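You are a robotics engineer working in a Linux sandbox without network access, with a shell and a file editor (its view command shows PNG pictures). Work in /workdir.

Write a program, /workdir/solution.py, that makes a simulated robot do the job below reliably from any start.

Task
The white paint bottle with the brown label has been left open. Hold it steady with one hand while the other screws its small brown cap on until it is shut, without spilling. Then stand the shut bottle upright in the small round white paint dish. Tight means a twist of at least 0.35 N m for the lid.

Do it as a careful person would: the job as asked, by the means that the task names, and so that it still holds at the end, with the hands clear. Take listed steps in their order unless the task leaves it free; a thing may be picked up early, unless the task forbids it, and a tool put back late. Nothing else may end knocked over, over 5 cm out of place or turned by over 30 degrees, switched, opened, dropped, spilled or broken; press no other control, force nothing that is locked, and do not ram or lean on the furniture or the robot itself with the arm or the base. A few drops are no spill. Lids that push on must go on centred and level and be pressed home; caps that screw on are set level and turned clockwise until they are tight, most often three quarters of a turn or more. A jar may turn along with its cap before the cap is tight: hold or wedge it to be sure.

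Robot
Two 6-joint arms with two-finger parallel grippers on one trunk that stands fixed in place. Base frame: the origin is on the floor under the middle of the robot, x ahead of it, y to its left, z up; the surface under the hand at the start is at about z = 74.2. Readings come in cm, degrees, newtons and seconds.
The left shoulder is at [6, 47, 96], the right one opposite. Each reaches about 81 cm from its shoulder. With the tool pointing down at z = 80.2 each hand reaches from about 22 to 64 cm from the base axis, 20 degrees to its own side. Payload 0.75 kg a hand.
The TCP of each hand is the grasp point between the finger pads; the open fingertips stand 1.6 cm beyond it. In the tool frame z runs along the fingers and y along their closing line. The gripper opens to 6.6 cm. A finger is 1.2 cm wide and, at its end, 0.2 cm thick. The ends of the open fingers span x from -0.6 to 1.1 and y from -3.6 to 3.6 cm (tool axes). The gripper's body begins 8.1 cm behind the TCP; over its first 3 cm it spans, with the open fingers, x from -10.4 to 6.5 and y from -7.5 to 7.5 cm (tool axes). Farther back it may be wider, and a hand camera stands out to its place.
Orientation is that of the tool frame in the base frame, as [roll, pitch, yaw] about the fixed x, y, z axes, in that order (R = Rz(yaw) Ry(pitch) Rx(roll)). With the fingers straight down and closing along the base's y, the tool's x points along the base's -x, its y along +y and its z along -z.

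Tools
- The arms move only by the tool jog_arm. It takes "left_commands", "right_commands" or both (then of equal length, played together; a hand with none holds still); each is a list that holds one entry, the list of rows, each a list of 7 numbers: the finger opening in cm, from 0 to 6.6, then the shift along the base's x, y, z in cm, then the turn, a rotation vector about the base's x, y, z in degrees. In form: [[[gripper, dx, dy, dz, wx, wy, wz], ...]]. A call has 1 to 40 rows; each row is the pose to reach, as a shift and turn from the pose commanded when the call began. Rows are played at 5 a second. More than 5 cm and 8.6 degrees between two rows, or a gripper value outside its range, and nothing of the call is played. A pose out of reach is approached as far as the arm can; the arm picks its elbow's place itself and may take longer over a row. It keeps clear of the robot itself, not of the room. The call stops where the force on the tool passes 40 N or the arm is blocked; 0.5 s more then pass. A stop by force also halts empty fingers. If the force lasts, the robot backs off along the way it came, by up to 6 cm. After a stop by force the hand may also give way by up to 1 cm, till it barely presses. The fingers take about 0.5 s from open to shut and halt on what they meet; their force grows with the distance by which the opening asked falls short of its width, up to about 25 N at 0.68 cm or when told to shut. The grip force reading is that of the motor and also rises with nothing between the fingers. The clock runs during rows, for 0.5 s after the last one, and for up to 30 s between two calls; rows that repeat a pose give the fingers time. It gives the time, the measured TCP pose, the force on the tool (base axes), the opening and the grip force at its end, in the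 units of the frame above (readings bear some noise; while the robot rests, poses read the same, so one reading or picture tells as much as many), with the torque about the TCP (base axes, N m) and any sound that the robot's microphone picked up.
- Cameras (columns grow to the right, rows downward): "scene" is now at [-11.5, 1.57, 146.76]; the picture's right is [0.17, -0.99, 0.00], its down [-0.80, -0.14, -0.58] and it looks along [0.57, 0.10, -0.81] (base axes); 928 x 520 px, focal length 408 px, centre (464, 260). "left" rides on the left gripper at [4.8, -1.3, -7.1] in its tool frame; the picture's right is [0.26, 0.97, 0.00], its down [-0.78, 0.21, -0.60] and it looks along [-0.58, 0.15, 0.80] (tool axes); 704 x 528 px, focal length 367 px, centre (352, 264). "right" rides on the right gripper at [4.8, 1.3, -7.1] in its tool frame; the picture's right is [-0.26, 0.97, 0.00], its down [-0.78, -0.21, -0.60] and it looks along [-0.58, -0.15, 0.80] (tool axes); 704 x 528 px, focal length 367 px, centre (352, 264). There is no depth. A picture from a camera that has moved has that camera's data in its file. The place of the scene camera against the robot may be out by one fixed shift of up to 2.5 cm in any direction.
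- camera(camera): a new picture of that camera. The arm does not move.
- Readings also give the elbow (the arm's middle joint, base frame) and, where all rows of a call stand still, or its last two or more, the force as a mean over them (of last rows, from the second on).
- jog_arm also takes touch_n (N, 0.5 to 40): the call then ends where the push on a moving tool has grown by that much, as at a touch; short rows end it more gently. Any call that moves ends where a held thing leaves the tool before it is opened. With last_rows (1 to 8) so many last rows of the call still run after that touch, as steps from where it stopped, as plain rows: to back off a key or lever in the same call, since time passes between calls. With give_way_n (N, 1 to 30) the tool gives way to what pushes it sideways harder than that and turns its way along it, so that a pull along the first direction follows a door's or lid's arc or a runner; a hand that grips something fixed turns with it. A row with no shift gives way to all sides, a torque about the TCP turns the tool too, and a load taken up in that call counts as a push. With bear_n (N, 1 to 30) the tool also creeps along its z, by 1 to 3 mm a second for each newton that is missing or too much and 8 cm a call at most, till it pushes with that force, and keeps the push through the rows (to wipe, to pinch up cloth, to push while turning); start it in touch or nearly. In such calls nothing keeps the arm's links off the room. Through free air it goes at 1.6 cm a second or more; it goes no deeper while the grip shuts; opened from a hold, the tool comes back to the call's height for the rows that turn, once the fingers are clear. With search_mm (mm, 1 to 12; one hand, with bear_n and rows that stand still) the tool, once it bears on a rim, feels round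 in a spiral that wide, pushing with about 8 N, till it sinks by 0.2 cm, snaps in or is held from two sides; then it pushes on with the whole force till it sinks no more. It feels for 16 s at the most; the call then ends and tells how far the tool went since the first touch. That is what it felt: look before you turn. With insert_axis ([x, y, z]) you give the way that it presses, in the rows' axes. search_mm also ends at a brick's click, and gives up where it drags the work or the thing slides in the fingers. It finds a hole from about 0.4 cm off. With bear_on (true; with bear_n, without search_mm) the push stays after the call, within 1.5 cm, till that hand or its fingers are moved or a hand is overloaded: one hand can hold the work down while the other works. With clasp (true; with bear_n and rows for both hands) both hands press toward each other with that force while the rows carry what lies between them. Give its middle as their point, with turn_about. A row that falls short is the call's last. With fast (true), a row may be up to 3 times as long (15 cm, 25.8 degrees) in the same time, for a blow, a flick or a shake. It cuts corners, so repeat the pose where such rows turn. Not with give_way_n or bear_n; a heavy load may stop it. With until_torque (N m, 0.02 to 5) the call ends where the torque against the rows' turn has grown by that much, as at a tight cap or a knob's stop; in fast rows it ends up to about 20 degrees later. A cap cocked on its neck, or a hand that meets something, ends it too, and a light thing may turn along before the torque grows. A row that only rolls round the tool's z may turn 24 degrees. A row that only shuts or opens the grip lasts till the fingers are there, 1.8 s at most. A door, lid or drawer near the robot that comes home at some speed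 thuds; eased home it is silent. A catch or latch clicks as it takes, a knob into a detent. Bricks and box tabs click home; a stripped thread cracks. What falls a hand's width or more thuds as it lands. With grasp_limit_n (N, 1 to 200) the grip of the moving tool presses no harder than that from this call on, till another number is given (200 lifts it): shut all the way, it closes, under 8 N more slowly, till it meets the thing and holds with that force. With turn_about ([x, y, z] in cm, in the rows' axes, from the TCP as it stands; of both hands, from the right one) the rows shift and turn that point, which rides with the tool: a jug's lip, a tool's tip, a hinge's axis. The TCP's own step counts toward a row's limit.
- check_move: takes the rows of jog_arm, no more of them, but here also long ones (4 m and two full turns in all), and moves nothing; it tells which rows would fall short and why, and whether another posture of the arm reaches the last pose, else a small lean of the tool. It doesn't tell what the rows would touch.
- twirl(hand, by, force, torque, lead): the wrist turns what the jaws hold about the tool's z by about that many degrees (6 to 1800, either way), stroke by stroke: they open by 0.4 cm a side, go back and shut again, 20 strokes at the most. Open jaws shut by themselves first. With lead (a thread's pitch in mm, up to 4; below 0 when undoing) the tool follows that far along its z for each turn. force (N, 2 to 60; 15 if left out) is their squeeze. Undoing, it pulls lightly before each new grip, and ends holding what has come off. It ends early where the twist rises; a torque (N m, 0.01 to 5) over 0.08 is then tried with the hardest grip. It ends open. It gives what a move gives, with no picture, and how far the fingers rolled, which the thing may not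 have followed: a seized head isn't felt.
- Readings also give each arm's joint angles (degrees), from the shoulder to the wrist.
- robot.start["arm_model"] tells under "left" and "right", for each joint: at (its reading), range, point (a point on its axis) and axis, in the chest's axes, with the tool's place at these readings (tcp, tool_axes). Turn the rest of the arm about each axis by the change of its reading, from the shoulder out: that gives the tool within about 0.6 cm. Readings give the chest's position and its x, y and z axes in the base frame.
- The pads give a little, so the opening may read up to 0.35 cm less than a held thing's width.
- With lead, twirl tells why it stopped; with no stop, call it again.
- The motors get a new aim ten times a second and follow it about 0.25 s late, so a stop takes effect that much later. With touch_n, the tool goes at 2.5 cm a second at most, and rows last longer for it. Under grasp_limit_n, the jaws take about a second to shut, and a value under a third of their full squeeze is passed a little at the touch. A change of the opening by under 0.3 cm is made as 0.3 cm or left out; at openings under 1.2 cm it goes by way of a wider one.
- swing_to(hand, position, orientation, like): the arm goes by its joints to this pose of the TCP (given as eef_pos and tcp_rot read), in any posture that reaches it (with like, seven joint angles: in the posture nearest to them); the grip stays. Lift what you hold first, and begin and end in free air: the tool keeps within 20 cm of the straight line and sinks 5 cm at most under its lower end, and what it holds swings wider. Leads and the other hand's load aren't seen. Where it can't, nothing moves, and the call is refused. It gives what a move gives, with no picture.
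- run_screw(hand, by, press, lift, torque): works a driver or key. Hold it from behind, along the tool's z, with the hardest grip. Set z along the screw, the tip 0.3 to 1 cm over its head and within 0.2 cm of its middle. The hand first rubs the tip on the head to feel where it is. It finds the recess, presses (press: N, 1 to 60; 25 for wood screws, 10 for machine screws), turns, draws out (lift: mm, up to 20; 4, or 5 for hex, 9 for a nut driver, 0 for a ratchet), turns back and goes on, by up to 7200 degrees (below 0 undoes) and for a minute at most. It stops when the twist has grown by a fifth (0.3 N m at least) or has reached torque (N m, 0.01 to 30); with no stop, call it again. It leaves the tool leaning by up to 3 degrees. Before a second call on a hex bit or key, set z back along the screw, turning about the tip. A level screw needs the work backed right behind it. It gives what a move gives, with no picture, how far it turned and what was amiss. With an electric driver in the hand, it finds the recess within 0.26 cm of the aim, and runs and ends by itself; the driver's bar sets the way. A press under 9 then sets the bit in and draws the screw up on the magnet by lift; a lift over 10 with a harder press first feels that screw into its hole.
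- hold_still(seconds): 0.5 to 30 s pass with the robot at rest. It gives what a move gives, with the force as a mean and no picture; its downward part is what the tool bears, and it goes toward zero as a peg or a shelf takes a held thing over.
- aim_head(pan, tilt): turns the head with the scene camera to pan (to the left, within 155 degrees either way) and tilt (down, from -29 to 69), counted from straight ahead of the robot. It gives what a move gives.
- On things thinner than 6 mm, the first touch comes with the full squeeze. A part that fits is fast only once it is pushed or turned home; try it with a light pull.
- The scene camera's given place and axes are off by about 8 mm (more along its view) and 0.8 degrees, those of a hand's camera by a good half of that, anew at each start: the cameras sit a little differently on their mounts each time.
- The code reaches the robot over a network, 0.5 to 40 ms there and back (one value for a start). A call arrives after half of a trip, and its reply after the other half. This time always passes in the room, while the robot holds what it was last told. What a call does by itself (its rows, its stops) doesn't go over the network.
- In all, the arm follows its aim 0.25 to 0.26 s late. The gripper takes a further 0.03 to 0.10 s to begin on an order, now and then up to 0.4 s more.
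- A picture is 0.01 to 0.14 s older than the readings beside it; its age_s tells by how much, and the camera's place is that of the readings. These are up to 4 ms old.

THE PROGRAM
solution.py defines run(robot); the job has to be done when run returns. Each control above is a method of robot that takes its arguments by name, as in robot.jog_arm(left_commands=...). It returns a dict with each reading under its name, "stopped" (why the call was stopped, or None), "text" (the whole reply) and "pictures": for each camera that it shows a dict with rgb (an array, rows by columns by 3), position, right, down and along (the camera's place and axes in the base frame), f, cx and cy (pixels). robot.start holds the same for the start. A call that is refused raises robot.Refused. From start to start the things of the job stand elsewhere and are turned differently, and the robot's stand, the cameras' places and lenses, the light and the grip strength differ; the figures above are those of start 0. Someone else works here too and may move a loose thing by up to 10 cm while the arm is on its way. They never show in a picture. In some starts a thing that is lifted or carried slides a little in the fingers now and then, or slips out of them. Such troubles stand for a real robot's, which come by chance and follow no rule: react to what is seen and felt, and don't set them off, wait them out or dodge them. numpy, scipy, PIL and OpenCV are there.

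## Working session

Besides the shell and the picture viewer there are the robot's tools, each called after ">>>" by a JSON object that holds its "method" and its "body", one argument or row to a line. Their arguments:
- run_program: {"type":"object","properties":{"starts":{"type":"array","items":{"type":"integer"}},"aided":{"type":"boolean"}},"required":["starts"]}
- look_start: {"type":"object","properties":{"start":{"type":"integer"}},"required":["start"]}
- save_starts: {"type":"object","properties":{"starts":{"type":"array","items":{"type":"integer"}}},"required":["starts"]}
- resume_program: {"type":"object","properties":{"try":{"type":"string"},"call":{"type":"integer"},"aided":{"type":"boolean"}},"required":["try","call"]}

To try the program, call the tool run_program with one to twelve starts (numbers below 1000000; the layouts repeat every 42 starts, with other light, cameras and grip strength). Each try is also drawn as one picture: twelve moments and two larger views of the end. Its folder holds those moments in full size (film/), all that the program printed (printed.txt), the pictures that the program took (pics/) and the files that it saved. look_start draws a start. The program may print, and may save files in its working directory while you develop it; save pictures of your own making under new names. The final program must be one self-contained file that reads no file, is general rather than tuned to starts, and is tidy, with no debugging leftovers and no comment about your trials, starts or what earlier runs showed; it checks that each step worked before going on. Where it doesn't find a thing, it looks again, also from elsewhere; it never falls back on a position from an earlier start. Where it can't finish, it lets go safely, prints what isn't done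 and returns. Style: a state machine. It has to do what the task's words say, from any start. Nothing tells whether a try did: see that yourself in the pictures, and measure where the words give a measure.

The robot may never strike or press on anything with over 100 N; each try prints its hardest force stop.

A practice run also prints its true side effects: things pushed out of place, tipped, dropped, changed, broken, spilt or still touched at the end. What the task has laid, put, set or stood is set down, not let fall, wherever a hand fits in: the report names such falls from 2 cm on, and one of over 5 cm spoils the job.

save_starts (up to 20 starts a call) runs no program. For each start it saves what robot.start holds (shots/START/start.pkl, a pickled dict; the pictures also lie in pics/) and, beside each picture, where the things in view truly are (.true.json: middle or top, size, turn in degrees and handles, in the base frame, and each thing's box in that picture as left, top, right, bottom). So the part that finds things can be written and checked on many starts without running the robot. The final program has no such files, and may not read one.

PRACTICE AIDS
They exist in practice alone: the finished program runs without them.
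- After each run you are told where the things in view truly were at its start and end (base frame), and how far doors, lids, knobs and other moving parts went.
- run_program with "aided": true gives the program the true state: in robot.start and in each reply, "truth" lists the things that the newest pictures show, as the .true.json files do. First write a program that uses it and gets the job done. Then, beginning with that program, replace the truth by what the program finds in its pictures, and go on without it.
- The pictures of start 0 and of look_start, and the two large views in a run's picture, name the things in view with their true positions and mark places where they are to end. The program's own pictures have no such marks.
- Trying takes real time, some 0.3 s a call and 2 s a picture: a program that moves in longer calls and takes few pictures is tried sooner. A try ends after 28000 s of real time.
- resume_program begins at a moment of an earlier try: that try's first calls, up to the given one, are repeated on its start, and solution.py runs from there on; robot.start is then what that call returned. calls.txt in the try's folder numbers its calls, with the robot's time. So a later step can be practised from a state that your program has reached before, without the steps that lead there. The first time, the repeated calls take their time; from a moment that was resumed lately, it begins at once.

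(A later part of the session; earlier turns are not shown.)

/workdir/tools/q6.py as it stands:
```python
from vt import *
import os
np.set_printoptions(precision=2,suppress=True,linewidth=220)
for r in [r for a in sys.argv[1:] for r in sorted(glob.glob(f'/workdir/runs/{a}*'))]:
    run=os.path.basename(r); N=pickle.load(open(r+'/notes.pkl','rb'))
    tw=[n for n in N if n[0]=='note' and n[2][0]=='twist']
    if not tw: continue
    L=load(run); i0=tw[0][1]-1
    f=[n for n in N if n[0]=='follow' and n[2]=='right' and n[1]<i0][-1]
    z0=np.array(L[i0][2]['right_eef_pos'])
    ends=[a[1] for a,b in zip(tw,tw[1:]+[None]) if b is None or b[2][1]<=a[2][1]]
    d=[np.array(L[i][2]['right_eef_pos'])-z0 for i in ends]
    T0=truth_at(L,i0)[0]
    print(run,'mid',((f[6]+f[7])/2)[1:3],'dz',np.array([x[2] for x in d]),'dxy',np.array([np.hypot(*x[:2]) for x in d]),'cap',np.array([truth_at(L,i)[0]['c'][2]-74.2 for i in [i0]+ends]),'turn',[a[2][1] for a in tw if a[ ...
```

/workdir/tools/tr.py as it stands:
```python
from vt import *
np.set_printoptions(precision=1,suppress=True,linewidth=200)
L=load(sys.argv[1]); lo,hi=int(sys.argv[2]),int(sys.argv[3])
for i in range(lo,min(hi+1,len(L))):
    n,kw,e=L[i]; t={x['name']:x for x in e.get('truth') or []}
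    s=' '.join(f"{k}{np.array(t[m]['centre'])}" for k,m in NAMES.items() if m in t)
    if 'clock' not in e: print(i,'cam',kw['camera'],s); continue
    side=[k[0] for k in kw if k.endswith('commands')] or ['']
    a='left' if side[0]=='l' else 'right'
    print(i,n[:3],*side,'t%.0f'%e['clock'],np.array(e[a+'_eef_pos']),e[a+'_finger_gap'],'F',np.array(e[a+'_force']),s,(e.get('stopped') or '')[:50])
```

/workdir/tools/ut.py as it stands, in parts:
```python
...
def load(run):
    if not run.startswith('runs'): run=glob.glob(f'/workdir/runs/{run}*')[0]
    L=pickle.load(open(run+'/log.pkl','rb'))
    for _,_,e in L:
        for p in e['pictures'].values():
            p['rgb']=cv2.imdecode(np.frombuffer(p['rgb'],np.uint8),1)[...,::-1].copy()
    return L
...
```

>>> {"method": "run_program", "body": {
  "starts": [117,142,201,209,210,211,212,213,214,215,216,217],
  "aided": true
}}

```text
start 117: the program ran to its end; ended at 315 s after 170 calls; force stops 0; side effects: none; picture: runs/036_start117/film.png
truly, at the start (base frame, cm): sepia wash bottle middle [52.3, 8.5, 82.6], turned -8.0 degrees; paint dish middle [27.7, -8.2, 75.4], turned -68.0 degrees; flatbed scanner scan button middle [47.5, -19.2, 83.5], slid to -0.0 (shut 0.0, open 0.2); lid middle [61.5, 16.3, 75.0], turned -45.0 degrees
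truly, at the end (base frame, cm): sepia wash bottle middle [27.8, -8.2, 83.0], turned -17.0 degrees; paint dish middle [27.7, -8.2, 75.4], turned -68.0 degrees; lid middle [27.8, -8.2, 91.0], turned 22.0 degrees; flatbed scanner scan button middle [47.5, -19.2, 83.5], slid to -0.0 (shut 0.0, open 0.2)
truly, parts that move: flatbed scanner scan button slides from 0 (shut) to 2 (open) mm: -0 at the start, -0 to -0 on the way, -0 at the end; scanner lid turns from 0 (shut) to 80 (open) degrees: -0 at the start, -0 to -0 on the way, -0 at the end

start 142: the program ran to its end; ended at 328 s after 182 calls; force stops 0; side effects: none; picture: runs/036_start142/film.png
truly, at the start (base frame, cm): sepia wash bottle middle [64.2, 13.7, 82.6], turned -178.0 degrees; paint dish middle [33.5, -5.1, 75.4], turned -79.0 degrees; flatbed scanner scan button middle [40.4, -26.3, 83.5], slid to -0.0 (shut 0.0, open 0.2); lid middle [54.4, 9.2, 75.0], turned -45.0 degrees; scanner lid middle [67.8, -28.2, 85.0], turned to -0.0 degrees (shut 0.0, open 80.0)
truly, at the end (base frame, cm): sepia wash bottle middle [33.7, -5.2, 83.0], turned 158.0 degrees; paint dish middle [33.5, -5.1, 75.4], turned -79.0 degrees; flatbed scanner scan button middle [40.4, -26.3, 83.5], slid to -0.0 (shut 0.0, open 0.2); lid middle [33.7, -5.2, 91.0], turned 34.0 degrees; scanner lid middle [67.8, -28.2, 85.0], turned to -0.0 degrees (shut 0.0, open 80.0)
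truly, parts that move: flatbed scanner scan button slides from 0 (shut) to 2 (open) mm: -0 at the start, -0 to -0 on the way, -0 at the end; scanner lid turns from 0 (shut) to 80 (open) degrees: -0 at the start, -0 to -0 on the way, -0 at the end; printer paper drawer slides from 0 (shut) to 306 (open) mm: 0 at the start, 0 to 0 on the way, 0 at the end

start 201: the program ran to its end; ended at 305 s after 163 calls; force stops 0; side effects: none; picture: runs/036_start201/film.png
truly, at the start (base frame, cm): sepia wash bottle middle [52.3, 8.5, 82.6], turned -8.0 degrees; paint dish middle [27.7, -8.2, 75.4], turned -68.0 degrees; flatbed scanner scan button middle [47.5, -19.2, 83.5], slid to -0.0 (shut 0.0, open 0.2)
truly, at the end (base frame, cm): sepia wash bottle middle [27.9, -8.1, 83.0], turned -18.0 degrees; paint dish middle [27.7, -8.2, 75.4], turned -68.0 degrees; lid middle [27.9, -8.1, 91.0], turned 18.0 degrees; flatbed scanner scan button middle [47.5, -19.2, 83.5], slid to -0.0 (shut 0.0, open 0.2)
truly, parts that move: flatbed scanner scan button slides from 0 (shut) to 2 (open) mm: -0 at the start, -0 to -0 on the way, -0 at the end; scanner lid turns from 0 (shut) to 80 (open) degrees: -0 at the start, -0 to -0 on the way, -0 at the end

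start 209: the program ran to its end; ended at 281 s after 160 calls; force stops 0; side effects: none; picture: runs/036_start209/film.png
truly, at the start (base frame, cm): sepia wash bottle middle [42.7, -8.5, 82.6], turned 80.0 degrees; paint dish middle [35.6, -24.6, 75.4], turned -173.0 degrees; flatbed scanner scan button middle [44.0, -29.8, 83.5], slid to -0.0 (shut 0.0, open 0.2); lid middle [58.0, 5.7, 75.0], turned -45.0 degrees
truly, at the end (base frame, cm): sepia wash bottle middle [35.9, -24.4, 83.0], turned 70.0 degrees; paint dish middle [35.6, -24.6, 75.4], turned -173.0 degrees; lid middle [35.9, -24.4, 91.0], turned 29.0 degrees; flatbed scanner scan button middle [44.0, -29.8, 83.5], slid to -0.0 (shut 0.0, open 0.2)
truly, parts that move: flatbed scanner scan button slides from 0 (shut) to 2 (open) mm: -0 at the start, -0 to -0 on the way, -0 at the end; scanner lid turns from 0 (shut) to 80 (open) degrees: -0 at the start, -0 to -0 on the way, -0 at the end

start 210: the program ran to its end; ended at 318 s after 175 calls; force stops 0; side effects: none; picture: runs/036_start210/film.png
truly, at the start (base frame, cm): sepia wash bottle middle [48.2, 7.7, 82.6], turned -91.0 degrees; paint dish middle [27.5, -11.2, 75.4], turned -59.0 degrees; flatbed scanner scan button middle [44.0, -22.8, 83.5], slid to -0.0 (shut 0.0, open 0.2)
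truly, at the end (base frame, cm): sepia wash bottle middle [27.7, -11.2, 83.0], turned -110.0 degrees; paint dish middle [27.5, -11.2, 75.4], turned -59.0 degrees; lid middle [27.7, -11.2, 91.0], turned 10.0 degrees; flatbed scanner scan button middle [44.0, -22.8, 83.5], slid to -0.0 (shut 0.0, open 0.2)
truly, parts that move: flatbed scanner scan button slides from 0 (shut) to 2 (open) mm: -0 at the start, -0 to -0 on the way, -0 at the end; scanner lid turns from 0 (shut) to 80 (open) degrees: -0 at the start, -0 to -0 on the way, -0 at the end

start 211: the program ran to its end; ended at 501 s after 260 calls; force stops 0; side effects: wash bottle tipped; wash bottle was dropped, not set down; picture: runs/036_start211/film.png
truly, at the start (base frame, cm): sepia wash bottle middle [44.3, -7.2, 82.6], turned 82.0 degrees; paint dish middle [30.1, -13.9, 75.4], turned 178.0 degrees; flatbed scanner scan button middle [40.4, -26.3, 83.5], slid to -0.0 (shut 0.0, open 0.2); lid middle [54.4, 9.2, 75.0], turned -45.0 degrees; scanner lid middle [67.8, -28.2, 85.0], turned to -0.0 degrees (shut 0.0, open 80.0)
truly, at the end (base frame, cm): sepia wash bottle middle [44.3, -3.5, 77.3], turned 131.0 degrees; paint dish middle [30.1, -13.9, 75.4], turned 178.0 degrees; flatbed scanner scan button middle [40.4, -26.3, 83.5], slid to -0.0 (shut 0.0, open 0.2)
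truly, parts that move: flatbed scanner scan button slides from 0 (shut) to 2 (open) mm: -0 at the start, -0 to -0 on the way, -0 at the end; scanner lid turns from 0 (shut) to 80 (open) degrees: -0 at the start, -0 to -0 on the way, -0 at the end
stand_in_dish: the right fingers have lost their hold
survey: the bottle is not found
survey: the bottle is not found
survey: the bottle is not found
survey: the bottle is not found
survey: the bottle is not found
survey: the bottle is not found
survey: the bottle is not found
Not done: the bottle does not stand in the dish.

start 212: the program ran to its end; ended at 310 s after 169 calls; force stops 0; side effects: none; picture: runs/036_start212/film.png
truly, at the start (base frame, cm): sepia wash bottle middle [48.0, -1.9, 82.6], turned -117.0 degrees; paint dish middle [35.7, -15.3, 75.4], turned 37.0 degrees; flatbed scanner scan button middle [36.9, -29.8, 83.5], slid to -0.0 (shut 0.0, open 0.2); lid middle [50.9, 5.7, 75.0], turned -45.0 degrees; scanner lid middle [64.3, -31.7, 85.0], turned to -0.0 degrees (shut 0.0, open 80.0)
truly, at the end (base frame, cm): sepia wash bottle middle [35.8, -15.2, 83.0], turned -129.0 degrees; paint dish middle [35.7, -15.3, 75.4], turned 37.0 degrees; lid middle [35.8, -15.2, 91.0], turned 20.0 degrees; flatbed scanner scan button middle [36.9, -29.8, 83.5], slid to -0.0 (shut 0.0, open 0.2); scanner lid middle [64.3, -31.7, 85.0], turned to -0.0 degrees (shut 0.0, open 80.0)
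truly, parts that move: flatbed scanner scan button slides from 0 (shut) to 2 (open) mm: -0 at the start, -0 to -0 on the way, -0 at the end; scanner lid turns from 0 (shut) to 80 (open) degrees: -0 at the start, -0 to -0 on the way, -0 at the end

start 213: the program ran to its end; ended at 317 s after 172 calls; force stops 0; side effects: none; picture: runs/036_start213/film.png
truly, at the start (base frame, cm): sepia wash bottle middle [38.3, -0.2, 82.6], turned -14.0 degrees; paint dish middle [29.2, -18.7, 75.4], turned -85.0 degrees; flatbed scanner scan button middle [40.4, -26.3, 83.5], slid to -0.0 (shut 0.0, open 0.2); scanner lid middle [67.8, -28.2, 85.0], turned to -0.0 degrees (shut 0.0, open 80.0); lid middle [54.4, 9.2, 75.0], turned -45.0 degrees
truly, at the end (base frame, cm): sepia wash bottle middle [29.6, -18.3, 83.0], turned -25.0 degrees; paint dish middle [29.2, -18.7, 75.4], turned -85.0 degrees; lid middle [29.6, -18.3, 91.0], turned 29.0 degrees; flatbed scanner scan button middle [40.4, -26.3, 83.5], slid to -0.0 (shut 0.0, open 0.2)
truly, parts that move: flatbed scanner scan button slides from 0 (shut) to 2 (open) mm: -0 at the start, -0 to -0 on the way, -0 at the end; scanner lid turns from 0 (shut) to 80 (open) degrees: -0 at the start, -0 to -0 on the way, -0 at the end

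start 214: the program ran to its end; ended at 308 s after 167 calls; force stops 0; side effects: none; picture: runs/036_start214/film.png
truly, at the start (base frame, cm): sepia wash bottle middle [47.9, -4.9, 82.6], turned -54.0 degrees; paint dish middle [24.9, -15.4, 75.4], turned 56.0 degrees; flatbed scanner scan button middle [36.9, -29.8, 83.5], slid to -0.0 (shut 0.0, open 0.2); lid middle [50.9, 5.7, 75.0], turned -45.0 degrees; scanner lid middle [64.3, -31.7, 85.0], turned to -0.0 degrees (shut 0.0, open 80.0)
truly, at the end (base frame, cm): sepia wash bottle middle [25.1, -15.4, 83.0], turned -55.0 degrees; paint dish middle [24.9, -15.4, 75.4], turned 56.0 degrees; lid middle [25.1, -15.4, 91.0], turned 27.0 degrees; flatbed scanner scan button middle [36.9, -29.8, 83.5], slid to -0.0 (shut 0.0, open 0.2); scanner lid middle [64.3, -31.7, 85.0], turned to -0.0 degrees (shut 0.0, open 80.0)
truly, parts that move: flatbed scanner scan button slides from 0 (shut) to 2 (open) mm: -0 at the start, -0 to -0 on the way, -0 at the end; scanner lid turns from 0 (shut) to 80 (open) degrees: -0 at the start, -0 to -0 on the way, -0 at the end

start 215: the program ran to its end; ended at 503 s after 268 calls; force stops 0; side effects: wash bottle tipped; wash bottle was dropped, not set down; picture: runs/036_start215/film.png
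truly, at the start (base frame, cm): sepia wash bottle middle [52.7, 2.1, 82.6], turned 53.0 degrees; paint dish middle [24.5, -8.1, 75.4], turned -92.0 degrees; flatbed scanner scan button middle [26.3, -33.4, 83.5], slid to -0.0 (shut 0.0, open 0.2); lid middle [40.3, 2.1, 75.0], turned -45.0 degrees; scanner lid middle [53.7, -35.3, 85.0], turned to -0.0 degrees (shut 0.0, open 80.0)
truly, at the end (base frame, cm): sepia wash bottle middle [38.7, 1.3, 77.3], turned -81.0 degrees; paint dish middle [24.5, -8.1, 75.4], turned -92.0 degrees; flatbed scanner scan button middle [26.3, -33.4, 83.5], slid to -0.0 (shut 0.0, open 0.2); scanner lid middle [53.7, -35.3, 85.0], turned to -0.0 degrees (shut 0.0, open 80.0); lid middle [46.5, 2.5, 77.3], turned -81.0 degrees
truly, parts that move: flatbed scanner scan button slides from 0 (shut) to 2 (open) mm: -0 at the start, -0 to -0 on the way, -0 at the end; scanner lid turns from 0 (shut) to 80 (open) degrees: -0 at the start, -0 to -0 on the way, -0 at the end; printer paper drawer slides from 0 (shut) to 306 (open) mm: 0 at the start, 0 to 0 on the way, 0 at the end; printer power switch turns from -7 (shut) to 7 (open) degrees: 7 at the start, 7 to 7 on the way, 7 at the end; printer print button slides from 0 (shut) to 2 (open) mm: -0 at the start, -0 to -0 on the way, -0 at the end
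stand_in_dish: the right fingers have lost their hold
survey: the bottle is not found
survey: the bottle is not found
survey: the bottle is not found
survey: the bottle is not found
survey: the bottle is not found
survey: the bottle is not found
survey: the bottle is not found
Not done: the bottle does not stand in the dish.

start 216: the program ran to its end; ended at 425 s after 225 calls; force stops 0; side effects: none; picture: runs/036_start216/film.png
truly, at the start (base frame, cm): sepia wash bottle middle [53.2, 7.0, 82.6], turned -90.0 degrees; paint dish middle [30.7, -7.5, 75.4], turned -37.0 degrees; flatbed scanner scan button middle [44.0, -22.8, 83.5], slid to -0.0 (shut 0.0, open 0.2); scanner lid middle [71.4, -24.6, 85.0], turned to -0.0 degrees (shut 0.0, open 80.0); lid middle [58.0, 12.8, 75.0], turned -45.0 degrees
truly, at the end (base frame, cm): sepia wash bottle middle [30.8, -7.2, 83.0], turned -94.0 degrees; paint dish middle [30.7, -7.5, 75.4], turned -37.0 degrees; lid middle [30.8, -7.2, 91.0], turned 44.0 degrees; flatbed scanner scan button middle [44.0, -22.8, 83.5], slid to -0.0 (shut 0.0, open 0.2)
truly, parts that move: flatbed scanner scan button slides from 0 (shut) to 2 (open) mm: -0 at the start, -0 to -0 on the way, -0 at the end; scanner lid turns from 0 (shut) to 80 (open) degrees: -0 at the start, -0 to -0 on the way, -0 at the end
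bring_bottle: the bottle slides in the fingers
bring_bottle: the bottle slides in the fingers

start 217: the program ran to its end; ended at 315 s after 171 calls; force stops 0; side effects: none; picture: runs/036_start217/film.png
truly, at the start (base frame, cm): sepia wash bottle middle [57.1, -0.5, 82.6], turned 149.0 degrees; paint dish middle [28.1, -14.4, 75.4], turned -162.0 degrees; flatbed scanner scan button middle [40.4, -26.3, 83.5], slid to -0.0 (shut 0.0, open 0.2); lid middle [54.4, 9.2, 75.0], turned -45.0 degrees; scanner lid middle [67.8, -28.2, 85.0], turned to -0.0 degrees (shut 0.0, open 80.0)
truly, at the end (base frame, cm): sepia wash bottle middle [28.3, -14.2, 83.0], turned 131.0 degrees; paint dish middle [28.1, -14.4, 75.4], turned -162.0 degrees; lid middle [28.3, -14.2, 91.0], turned 17.0 degrees; flatbed scanner scan button middle [40.4, -26.3, 83.5], slid to -0.0 (shut 0.0, open 0.2)
truly, parts that move: flatbed scanner scan button slides from 0 (shut) to 2 (open) mm: -0 at the start, -0 to -0 on the way, -0 at the end; scanner lid turns from 0 (shut) to 80 (open) degrees: -0 at the start, -0 to -0 on the way, -0 at the end
```

```bash
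cd /workdir/tools && python3 q6.py 036 | cut -c1-170; for r in 211 215; do python3 - <<EOF
import pickle
N=pickle.load(open('/workdir/runs/036_start$r/notes.pkl','rb'))
print([(n[2],n[1]) for n in N if n[0]=='state'][:10]); print([(n[1],n[2][0],[round(float(x),2) for x in n[2][1:]]) for n in N if n[0]=='note' and n[2][0] in('slide','cap height')])
EOF
done
```

```text
036_start117 mid [0.84 0.58] dz [-0.13 -0.32] dxy [0.08 0.07] cap [15.9 15.7 15.6] turn [140, 140]
036_start142 mid [1.75 0.36] dz [-0.13 -0.39] dxy [0.14 0.39] cap [15.9 15.7 15.6] turn [140, 156]
036_start201 mid [1.7  0.29] dz [-0.14 -0.53] dxy [0.23 0.2 ] cap [15.9 15.7 15.6] turn [140, 158]
036_start209 mid [1.53 0.3 ] dz [-0.12 -0.53] dxy [0.25 0.24] cap [15.9 15.7 15.6] turn [140, 126]
036_start210 mid [1.34 0.6 ] dz [-0.15 -0.28] dxy [0.13 0.17] cap [15.9 15.7 15.6] turn [140, 146]
036_start211 mid [1.69 0.28] dz [-0.16 -0.44] dxy [0.27 0.28] cap [15.9 15.7 15.6] turn [140, 146]
036_start212 mid [1.54 0.43] dz [-0.12 -0.39] dxy [0.06 0.12] cap [15.9 15.7 15.6] turn [140, 158]
036_start213 mid [1.17 0.08] dz [-0.13 -0.33] dxy [0.25 0.21] cap [15.9 15.7 15.6] turn [140, 126]
036_start214 mid [1.62 0.48] dz [-0.1  -0.34] dxy [0.06 0.13] cap [15.9 15.7 15.6] turn [140, 146]
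036_start215 mid [1.05 0.36] dz [-0.06 -0.21] dxy [0.15 0.11] cap [15.9 15.8 15.7] turn [140, 126]
036_start216 mid [1.1  0.29] dz [-0.16 -0.4 ] dxy [0.16 0.11] cap [15.9 15.7 15.6] turn [140, 126]
036_start217 mid [1.75 0.35] dz [-0.17 -0.38] dxy [0.15 0.23] cap [15.9 15.7 15.6] turn [140, 146]
[('survey', 0), ('bring_bottle', 9), ('work_spot', 9), ('fetch_cap', 30), ('set_cap', 40), ('hold_bottle', 72), ('screw_cap', 83), ('stand_in_dish', 127), ('let_go', 142), ('survey', 148)]
[(23, 'slide', [-1.35, 0.0]), (25, 'slide', [-1.35, 0.0]), (26, 'slide', [-1.35, 0.0]), (70, 'cap height', [15.82, 0.59]), (127, 'cap height', [15.59, 0.4]), (141, 'slide', [-0.83, 0.0])]
[('survey', 0), ('bring_bottle', 9), ('work_spot', 9), ('fetch_cap', 35), ('set_cap', 47), ('hold_bottle', 87), ('screw_cap', 99), ('stand_in_dish', 135), ('let_go', 150), ('survey', 156)]
[(22, 'slide', [-1.55, 0.0]), (24, 'slide', [-1.55, 0.0]), (26, 'slide', [-1.55, 0.0]), (28, 'slide', [-1.55, 0.05]), (30, 'slide', [-1.55, 0.0]), (31, 'slide', [-1.55, 0.0]), (85, 'cap height', [15.85, 0.61]), (135, 'cap height', [15.62, 0.47]), (147, 'slide', [-0.76, 0.04]), (149, 'slide', [-0.76, 1.63])]
```

```bash
cd /workdir/tools && python3 tr.py 036_start211 130 146 | cut -c1-190; python3 tr.py 036_start215 140 154 | cut -c1-190; python3 tr.py 035_start205 145 160 | cut -c1-190
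```

```text
130 cam left b[38.9 -6.1 82.6] c[38.9 -6.1 90.6] d[ 30.1 -13.9  75.4]
131 jog r t257 [38.6 -5.7 94.4] 6.59 F [ 7.9 10.2  2.4] b[38.9 -6.1 82.6] c[38.9 -6.1 90.6] d[ 30.1 -13.9  75.4] 
132 cam right b[38.9 -6.1 82.6] c[38.9 -6.1 90.6] d[ 30.1 -13.9  75.4]
133 jog r t260 [38.7 -5.6 91. ] 6.59 F [ 8.4 12.2  2.7] b[38.9 -6.1 82.6] c[38.9 -6.1 90.6] d[ 30.1 -13.9  75.4] 
134 jog r t262 [38.6 -5.8 90.8] 6.59 F [-4.9 -5.7 -3.6] b[38.9 -6.1 82.6] c[38.9 -6.1 90.6] d[ 30.1 -13.9  75.4] 
135 jog r t263 [38.7 -5.7 90.8] 6.59 F [ 2.   1.9 -0.6] b[38.9 -6.1 82.6] c[38.9 -6.1 90.6] d[ 30.1 -13.9  75.4] 
136 jog r t265 [38.7 -5.7 90.8] 6.59 F [4.1 5.8 0.9] b[38.9 -6.1 82.6] c[38.9 -6.1 90.6] d[ 30.1 -13.9  75.4] 
137 cam right b[38.9 -6.1 82.6] c[38.9 -6.1 90.6] d[ 30.1 -13.9  75.4]
138 jog r t268 [38.7 -5.8 90.8] 3.24 F [ 3.9  5.2 -0.6] b[38.9 -6.1 82.6] c[38.9 -6.1 90.6] d[ 30.1 -13.9  75.4] 
139 cam left b[38.9 -6.1 82.6] c[38.9 -6.1 90.6] d[ 30.1 -13.9  75.4]
140 jog r t272 [38.6 -5.8 94.3] 3.24 F [-4.  -4.5 -7.5] b[38.8 -6.2 86.1] c[38.8 -6.2 94.1] d[ 30.1 -13.9  75.4] 
141 cam right b[38.8 -6.2 86.1] c[38.8 -6.2 94.1] d[ 30.1 -13.9  75.4]
142 jog r t276 [34.5 -9.3 95. ] 0.0 F [-0.2 -0.7 -0.3] b[44.3 -3.5 77.3] c[50.3  1.7 77.3] d[ 30.1 -13.9  75.4] stopped in row 13 (right hand): the held thing lef
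143 jog r t278 [34.4 -9.3 95. ] 1.0 F [-2.8 -4.5 -2. ] b[44.3 -3.5 77.3] c[50.3  1.7 77.3] d[ 30.1 -13.9  75.4] 
144 jog r t284 [ 34.3  -9.3 101.4] 1.0 F [-0.9 -1.3 -3.2] b[44.3 -3.5 77.3] c[50.3  1.7 77.3] d[ 30.1 -13.9  75.4] 
145 jog r t288 [ 34.4  -9.3 101.5] 6.59 F [1.7 3.4 0.7] b[44.3 -3.5 77.3] c[50.3  1.7 77.3] d[ 30.1 -13.9  75.4] 
146 jog r t291 [ 28.1 -30.5 107.3] 6.59 F [1.5 2.5 3.3] b[44.3 -3.5 77.3] c[50.3  1.7 77.3] d[ 30.1 -13.9  75.4] 
140 cam right b[ 34.  -11.7  82.6] c[ 34.  -11.7  90.6] d[24.5 -8.1 75.4]
141 jog r t262 [ 34.  -11.7  91.2] 6.6 F [-5.5 -6.3 -3.3] b[ 34.  -11.7  82.6] c[ 34.  -11.7  90.6] d[24.5 -8.1 75.4] 
142 jog r t263 [ 34.1 -11.7  90.9] 6.6 F [-1.4 -0.7 -1.2] b[ 34.  -11.7  82.6] c[ 34.  -11.7  90.6] d[24.5 -8.1 75.4] 
143 cam right b[ 34.  -11.7  82.6] c[ 34.  -11.7  90.6] d[24.5 -8.1 75.4]
144 jog r t266 [ 34.1 -11.7  91. ] 3.26 F [ 1.3  1.8 -0.1] b[ 34.  -11.7  82.6] c[ 34.  -11.7  90.6] d[24.5 -8.1 75.4] 
145 cam left b[ 34.  -11.7  82.6] c[ 34.  -11.7  90.6] d[24.5 -8.1 75.4]
146 jog r t270 [ 34.1 -11.6  94.6] 3.26 F [-3. -6. -8.] b[ 34.1 -11.7  86.2] c[ 34.1 -11.7  94.2] d[24.5 -8.1 75.4] 
147 cam right b[ 34.1 -11.7  86.2] c[ 34.1 -11.7  94.2] d[24.5 -8.1 75.4]
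148 jog r t273 [29.6 -9.4 94.9] 3.16 F [4.8 7.  0.7] b[29.9 -9.2 85. ] c[29.7 -9.1 92.9] d[24.5 -8.1 75.4] 
149 cam right b[29.9 -9.2 85. ] c[29.7 -9.1 92.9] d[24.5 -8.1 75.4]
150 jog r t275 [29.7 -9.4 96.1] 0.0 F [1.9 4.4 1.9] b[39.  -0.9 77.3] c[46.9  0.3 77.3] d[24.5 -8.1 75.4] stopped in row 5 (right hand): the held thing left
151 jog r t278 [29.7 -9.4 96.1] 1.05 F [-2.1 -1.8 -2.3] b[38.7  1.3 77.3] c[46.5  2.5 77.3] d[24.5 -8.1 75.4] 
152 jog r t283 [ 29.7  -9.3 101.8] 1.05 F [ 1.9  4.2 -1.1] b[38.7  1.3 77.3] c[46.5  2.5 77.3] d[24.5 -8.1 75.4] 
153 jog r t287 [ 29.7  -9.3 101.9] 6.6 F [ 0.2  0.4 -1.4] b[38.7  1.3 77.3] c[46.5  2.5 77.3] d[24.5 -8.1 75.4] 
154 jog r t290 [ 28.1 -30.6 107.2] 6.6 F [3.3 4.6 6. ] b[38.7  1.3 77.3] c[46.5  2.5 77.3] d[24.5 -8.1 75.4] 
145 jog r t261 [40.4 -7.2 91. ] 6.6 F [-7.3 -8.7 -4.5] b[39.7 -6.1 82.6] c[39.7 -6.1 90.6] d[ 28.3 -10.   75.4] 
146 jog r t263 [40.4 -7.2 91. ] 6.6 F [ 0.4 -0.2 -1. ] b[39.7 -6.1 82.6] c[39.7 -6.1 90.6] d[ 28.3 -10.   75.4] 
147 cam right b[39.7 -6.1 82.6] c[39.7 -6.1 90.6] d[ 28.3 -10.   75.4]
148 jog r t266 [40.4 -7.2 91. ] 3.25 F [ 1.7  3.6 -0.2] b[39.7 -6.1 82.6] c[39.7 -6.1 90.6] d[ 28.3 -10.   75.4] 
149 cam left b[39.7 -6.1 82.6] c[39.7 -6.1 90.6] d[ 28.3 -10.   75.4]
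150 jog r t268 [40.4 -7.  92.2] 3.25 F [15.3 20.1 -0.1] b[39.8 -5.9 83.8] c[39.7 -5.9 91.8] d[ 28.3 -10.   75.4] 
151 cam right b[39.8 -5.9 83.8] c[39.7 -5.9 91.8] d[ 28.3 -10.   75.4]
152 jog r t271 [37.3 -7.6 92.9] 0.0 F [-1.8 -2.7 -1.9] b[36.1 -6.2 82.6] c[36.1 -6.2 90.6] d[ 28.3 -10.   75.4] stopped in row 10 (right hand): the held thing lef
153 jog r t274 [37.3 -7.6 92.9] 1.02 F [-0.1 -1.3  0.1] b[36.1 -6.2 82.6] c[36.1 -6.2 90.6] d[ 28.3 -10.   75.4] 
154 jog r t279 [37.3 -7.6 99.5] 1.02 F [ 1.3  1.4 -2.7] b[36.1 -6.2 82.6] c[36.1 -6.2 90.6] d[ 28.3 -10.   75.4] 
155 jog r t283 [37.3 -7.6 99.6] 6.6 F [ 2.5  2.3 -0.6] b[36.1 -6.2 82.6] c[36.1 -6.2 90.6] d[ 28.3 -10.   75.4] 
156 jog r t287 [ 28.1 -30.9 108. ] 6.6 F [3.1 0.1 3.9] b[36.1 -6.2 82.6] c[36.1 -6.2 90.6] d[ 28.3 -10.   75.4] 
157 swi  t288 [ 28.  -31.  107.3] 6.6 F [0.  0.8 6.5] b[36.1 -6.2 82.6] c[36.1 -6.2 90.6] d[ 28.3 -10.   75.4] 
158 jog l t291 [ 27.8  30.3 106.2] 6.6 F [ 0.4 -2.2 -1.7] b[36.1 -6.2 82.6] c[36.1 -6.2 90.6] d[ 28.3 -10.   75.4] 
159 swi  t292 [ 28.1 -30.9 106.6] 6.6 F [-2.6 -4.1 -3.6] b[36.1 -6.2 82.6] c[36.1 -6.2 90.6] d[ 28.3 -10.   75.4] 
160 swi  t292 [ 28.1 -30.9 106.5] 6.6 F [-3.1 -3.1 -3.9] b[36.1 -6.2 82.6] c[36.1 -6.2 90.6] d[ 28.3 -10.   75.4] 
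```

```bash
cd /workdir/tools && cat > r1.py <<'EOF'
# rows and text of calls
from vt import *
np.set_printoptions(precision=2,suppress=True,linewidth=200)
L=load(sys.argv[1])
for i in map(int,sys.argv[2:]):
    n,kw,e=L[i]
    for k,v in kw.items():
        if k.endswith('commands'): print(i,k,len(v[0]),'rows; last',np.array(v[0][-1]))
    print('  ',[l for l in e['text'].split('\n') if not any(l.startswith(p) for p in('left_','right_','chest','head','truth'))])
EOF
python3 r1.py 036_start211 140 142; python3 r1.py 036_start215 148 150; cat vt.py | head -60
```

```text
140 right_commands 13 rows; last [ 0.   -0.   -0.09  4.41  1.02 -0.81 -0.22]
   ['clock: 272.2', "right joints allow a turn about the tool's z of: [170.0, -170.0]"]
142 right_commands 14 rows; last [ 0.   -4.32 -3.73 -0.43 -0.06  0.06  1.57]
   ['clock: 275.8', "right joints allow a turn about the tool's z of: [170.0, -170.0]", 'heard: thud', 'stopped in row 13 (right hand): the held thing left the tool; the commanded pose is now the measured one']
148 right_commands 13 rows; last [ 0.   -4.73  2.16 -0.15 -0.15  0.12  6.56]
   ['clock: 273.2', "right joints allow a turn about the tool's z of: [170.0, -170.0]"]
150 right_commands 6 rows; last [ 0.    0.11  0.06  1.32 -0.41  0.19 -0.21]
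   ['clock: 275.2', "right joints allow a turn about the tool's z of: [170.0, -170.0]", 'heard: thud', 'stopped in row 5 (right hand): the held thing left the tool; the commanded pose is now the measured one']
import sys,types,time; sys.path.insert(0,'/workdir/tools')
from ut import load,pics,mont,pickle,glob
import warnings; warnings.filterwarnings('ignore')
exec(''.join(open(f).read() for f in sorted(glob.glob('/workdir/src/[a-z]_*.py'))))
ROOM=turn([0,0,45])
def rawview(p): 
    v=View(p,np.array(p['position'],float),squared_up([p['right'],p['down'],p['along']])); v.rgb=p['rgb']; return v
def canvas(view,s=2): return cv2.resize((255*(view.rgb[...,::-1]/255.)**.7).astype(np.uint8),None,fx=s,fy=s,interpolation=cv2.INTER_CUBIC)
def residuals(view,outline_for,fit,span=3):
    o=outline_for((view.origin-fit.place)@fit.axes)
    px,a,b=(view.project(fit.place+(o.points+.01*st)@fit.axes.T) for st in (0,o.along,o.outward))
    n=unit(a-px)[:,::-1]*[1,-1]; n*=np.sign(((b-px)*n).sum(1,keepdims=True))
    e,f,vis=find_edges(view,px,n,o.kinds,span); return o,px,n,e,f,vis
def draw(im,view,outline_for,fit,s=2):
    o,px,n,e,f,vis=residuals(view,outline_for,fit)
    for p,q,ok,v in zip(px,e,f,vis):
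        good=ok and np.linalg.norm(p-q)<1
        cv2.circle(im,tuple(np.clip(((p+.5)*s-.5)*16,-1e6,1e6).astype(int).tolist()),24,(0,255,0) if good else (0,0,255) if v else (255,0,0),-1,cv2.LINE_AA,4)
    return px
def cropto(im,px,s=2,size=480,pad=25):
    px=px[(px>0).all(1)&(px<[im.shape[1]/s,im.shape[0]/s]).all(1)]
    if not len(px): return cv2.resize(im,(size,size))
    c=(px.min(0)+px.max(0))/2*s; w=int((np.ptp(px,axis=0).max()/2+pad)*s)
    return cv2.resize(cv2.getRectSubPix(im,(2*w,2*w),tuple(c.tolist())),(size,size),interpolation=cv2.INTER_AREA)
NAMES={'b':'sepia wash bottle','c':'lid','d':'paint dish'}
HALF={'b':8.4,'c':.8,'d':1.15}
def truth_at(L,i):
    t={}
    for n,kw,e in L[:i+1]:
        for x in e.get('truth') or []: t[x['name']]=x
    return {k:np.array(t[n]['centre'])-[0,0,HALF[k]] for k,n in NAMES.items() if n in t},t
```

```bash
cd /workdir/tools && cat > w5.py <<'EOF'
import json,glob,numpy as np
np.set_printoptions(precision=1,suppress=True,linewidth=200)
for s in range(42):
    t={}
    for f in glob.glob(f'/workdir/shots/{s}/pics/*.true.json'):
        j=json.load(open(f)); j=j['things'] if isinstance(j,dict) and 'things' in j else j
        for x in j: t[x['name']]=x
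    d=np.array(t['paint dish']['centre'])[:2]; b=np.array(t['sepia wash bottle']['centre'])[:2]
    a=d-[6,47]; dl=np.linalg.norm(a); a/=dl
    btn=np.array(t['flatbed scanner scan button']['centre'])[:2] if 'flatbed scanner scan button' in t else np.array([np.nan]*2)
    n=np.array([-1,1])/2**.5
    print(s,'dish',d,'L%.0f R%.0f'%(dl,np.linalg.norm(d-[6,-47])),'plat %.1f'%(d[0]-11*a[0]-7.5*abs(a[1])-18),'scanner %.1f'%((d-btn)@n),'bottle',b)
EOF
python3 w5.py; ls /workdir/runs/036_start215/film | head -20
```

```text
0 dish [ 27.5 -11.2] L62 R42 plat -1.3 scanner 19.9 bottle [48.2  7.7]
1 dish [ 30.1 -13.9] L65 R41 plat 1.1 scanner 16.1 bottle [44.3 -7.2]
2 dish [ 35.7 -15.3] L69 R43 plat 6.2 scanner 11.1 bottle [48.  -1.9]
3 dish [ 29.2 -18.7] L70 R37 plat 0.5 scanner 13.3 bottle [38.3 -0.2]
4 dish [ 24.9 -15.4] L65 R37 plat -3.5 scanner 18.7 bottle [47.9 -4.9]
5 dish [24.5 -8.1] L58 R43 plat -4.1 scanner 19.2 bottle [52.7  2.1]
6 dish [30.7 -7.5] L60 R47 plat 1.3 scanner 20.2 bottle [53.2  7. ]
7 dish [ 28.1 -14.4] L65 R39 plat -0.7 scanner 17.1 bottle [57.1 -0.5]
8 dish [ 44.3 -17.4] L75 R48 plat 14.2 scanner 8.6 bottle [51.   0.5]
9 dish [ 36.7 -23.1] L77 R39 plat 7.4 scanner 9.9 bottle [54.7  3.4]
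10 dish [39.3 -7.2] L64 R52 plat 9.2 scanner 14.4 bottle [49.1 13.9]
11 dish [ 32.9 -15.9] L68 R41 plat 3.7 scanner 12.7 bottle [37.7  0.2]
12 dish [35.6  0.4] L55 R56 plat 5.4 scanner 22.3 bottle [53.2  5.4]
13 dish [ 35.2 -11.3] L65 R46 plat 5.6 scanner 14.3 bottle [45.4 10.6]
14 dish [ 36.5 -18. ] L72 R42 plat 7.0 scanner 8.6 bottle [44.2 -4.7]
15 dish [31.1 -5.8] L58 R48 plat 1.6 scanner 21.1 bottle [50.5 -4.9]
16 dish [33.5 -5.1] L59 R50 plat 3.7 scanner 19.9 bottle [64.2 13.7]
17 dish [35.4 -7.8] L62 R49 plat 5.6 scanner 16.6 bottle [44.   8.3]
18 dish [ 32.7 -18.5] L71 R39 plat 3.6 scanner 11.0 bottle [34.9  0.2]
19 dish [ 46.8 -11.2] L71 R54 plat 16.3 scanner 11.2 bottle [64.4 11.8]
20 dish [ 24.4 -11.8] L62 R40 plat -4.0 scanner 21.6 bottle [ 34.2 -20.7]
21 dish [40.  -6.2] L63 R53 plat 9.8 scanner 14.5 bottle [54.9 -2. ]
22 dish [ 26.9 -15.8] L66 R38 plat -1.7 scanner 17.0 bottle [45.4  1.1]
23 dish [39.5 -3.2] L60 R55 plat 9.2 scanner 17.0 bottle [61.   3.9]
24 dish [39.7 -6. ] L63 R53 plat 9.5 scanner 14.9 bottle [59.5  2.9]
25 dish [ 25.4 -24.5] L74 R30 plat -2.7 scanner 11.9 bottle [ 38.8 -17.9]
26 dish [ 36.1 -11.5] L66 R47 plat 6.4 scanner 13.5 bottle [59.   2.6]
27 dish [38.  -5.3] L61 R53 plat 7.9 scanner 16.6 bottle [54.  -1.4]
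28 dish [ 34.6 -21.1] L74 R39 plat 5.4 scanner 7.8 bottle [ 44.7 -14. ]
29 dish [ 26.3 -19.1] L69 R35 plat -2.1 scanner 20.1 bottle [ 39.9 -25. ]
30 dish [36.2 -6.8] L62 R50 plat 6.3 scanner 16.8 bottle [65.9 12.7]
31 dish [ 33.2 -15.8] L68 R41 plat 3.9 scanner 12.6 bottle [49.1 13.8]
32 dish [26.7 -7.8] L59 R44 plat -2.2 scanner 22.8 bottle [40.3  0.2]
33 dish [27.7 -8.2] L59 R44 plat -1.3 scanner 21.8 bottle [52.3  8.5]
34 dish [39.2  1.3] L56 R59 plat 8.7 scanner 20.4 bottle [45.8 12.4]
35 dish [ 30.6 -14.6] L66 R41 plat 1.6 scanner 20.2 bottle [ 44.3 -19.4]
36 dish [40.4 -2.8] L61 R56 plat 10.0 scanner 21.6 bottle [64.7  9.8]
37 dish [ 28.3 -10. ] L61 R43 plat -0.7 scanner 20.1 bottle [45.7  0.8]
38 dish [ 33.7 -19.6] L72 R39 plat 4.6 scanner 9.5 bottle [50.4 -0.3]
39 dish [ 26.4 -12.7] L63 R40 plat -2.3 scanner 19.5 bottle [54.4 -3.3]
40 dish [ 38.3 -13.4] L68 R47 plat 8.5 scanner 10.7 bottle [49.6 -6.9]
41 dish [ 35.6 -24.6] L77 R37 plat 6.5 scanner 9.6 bottle [42.7 -8.5]
00_0s.png
01_15s.png
02_57s.png
03_88s.png
04_114s.png
05_144s.png
06_207s.png
07_262s.png
08_313s.png
09_376s.png
10_473s.png
11_503s.png
```

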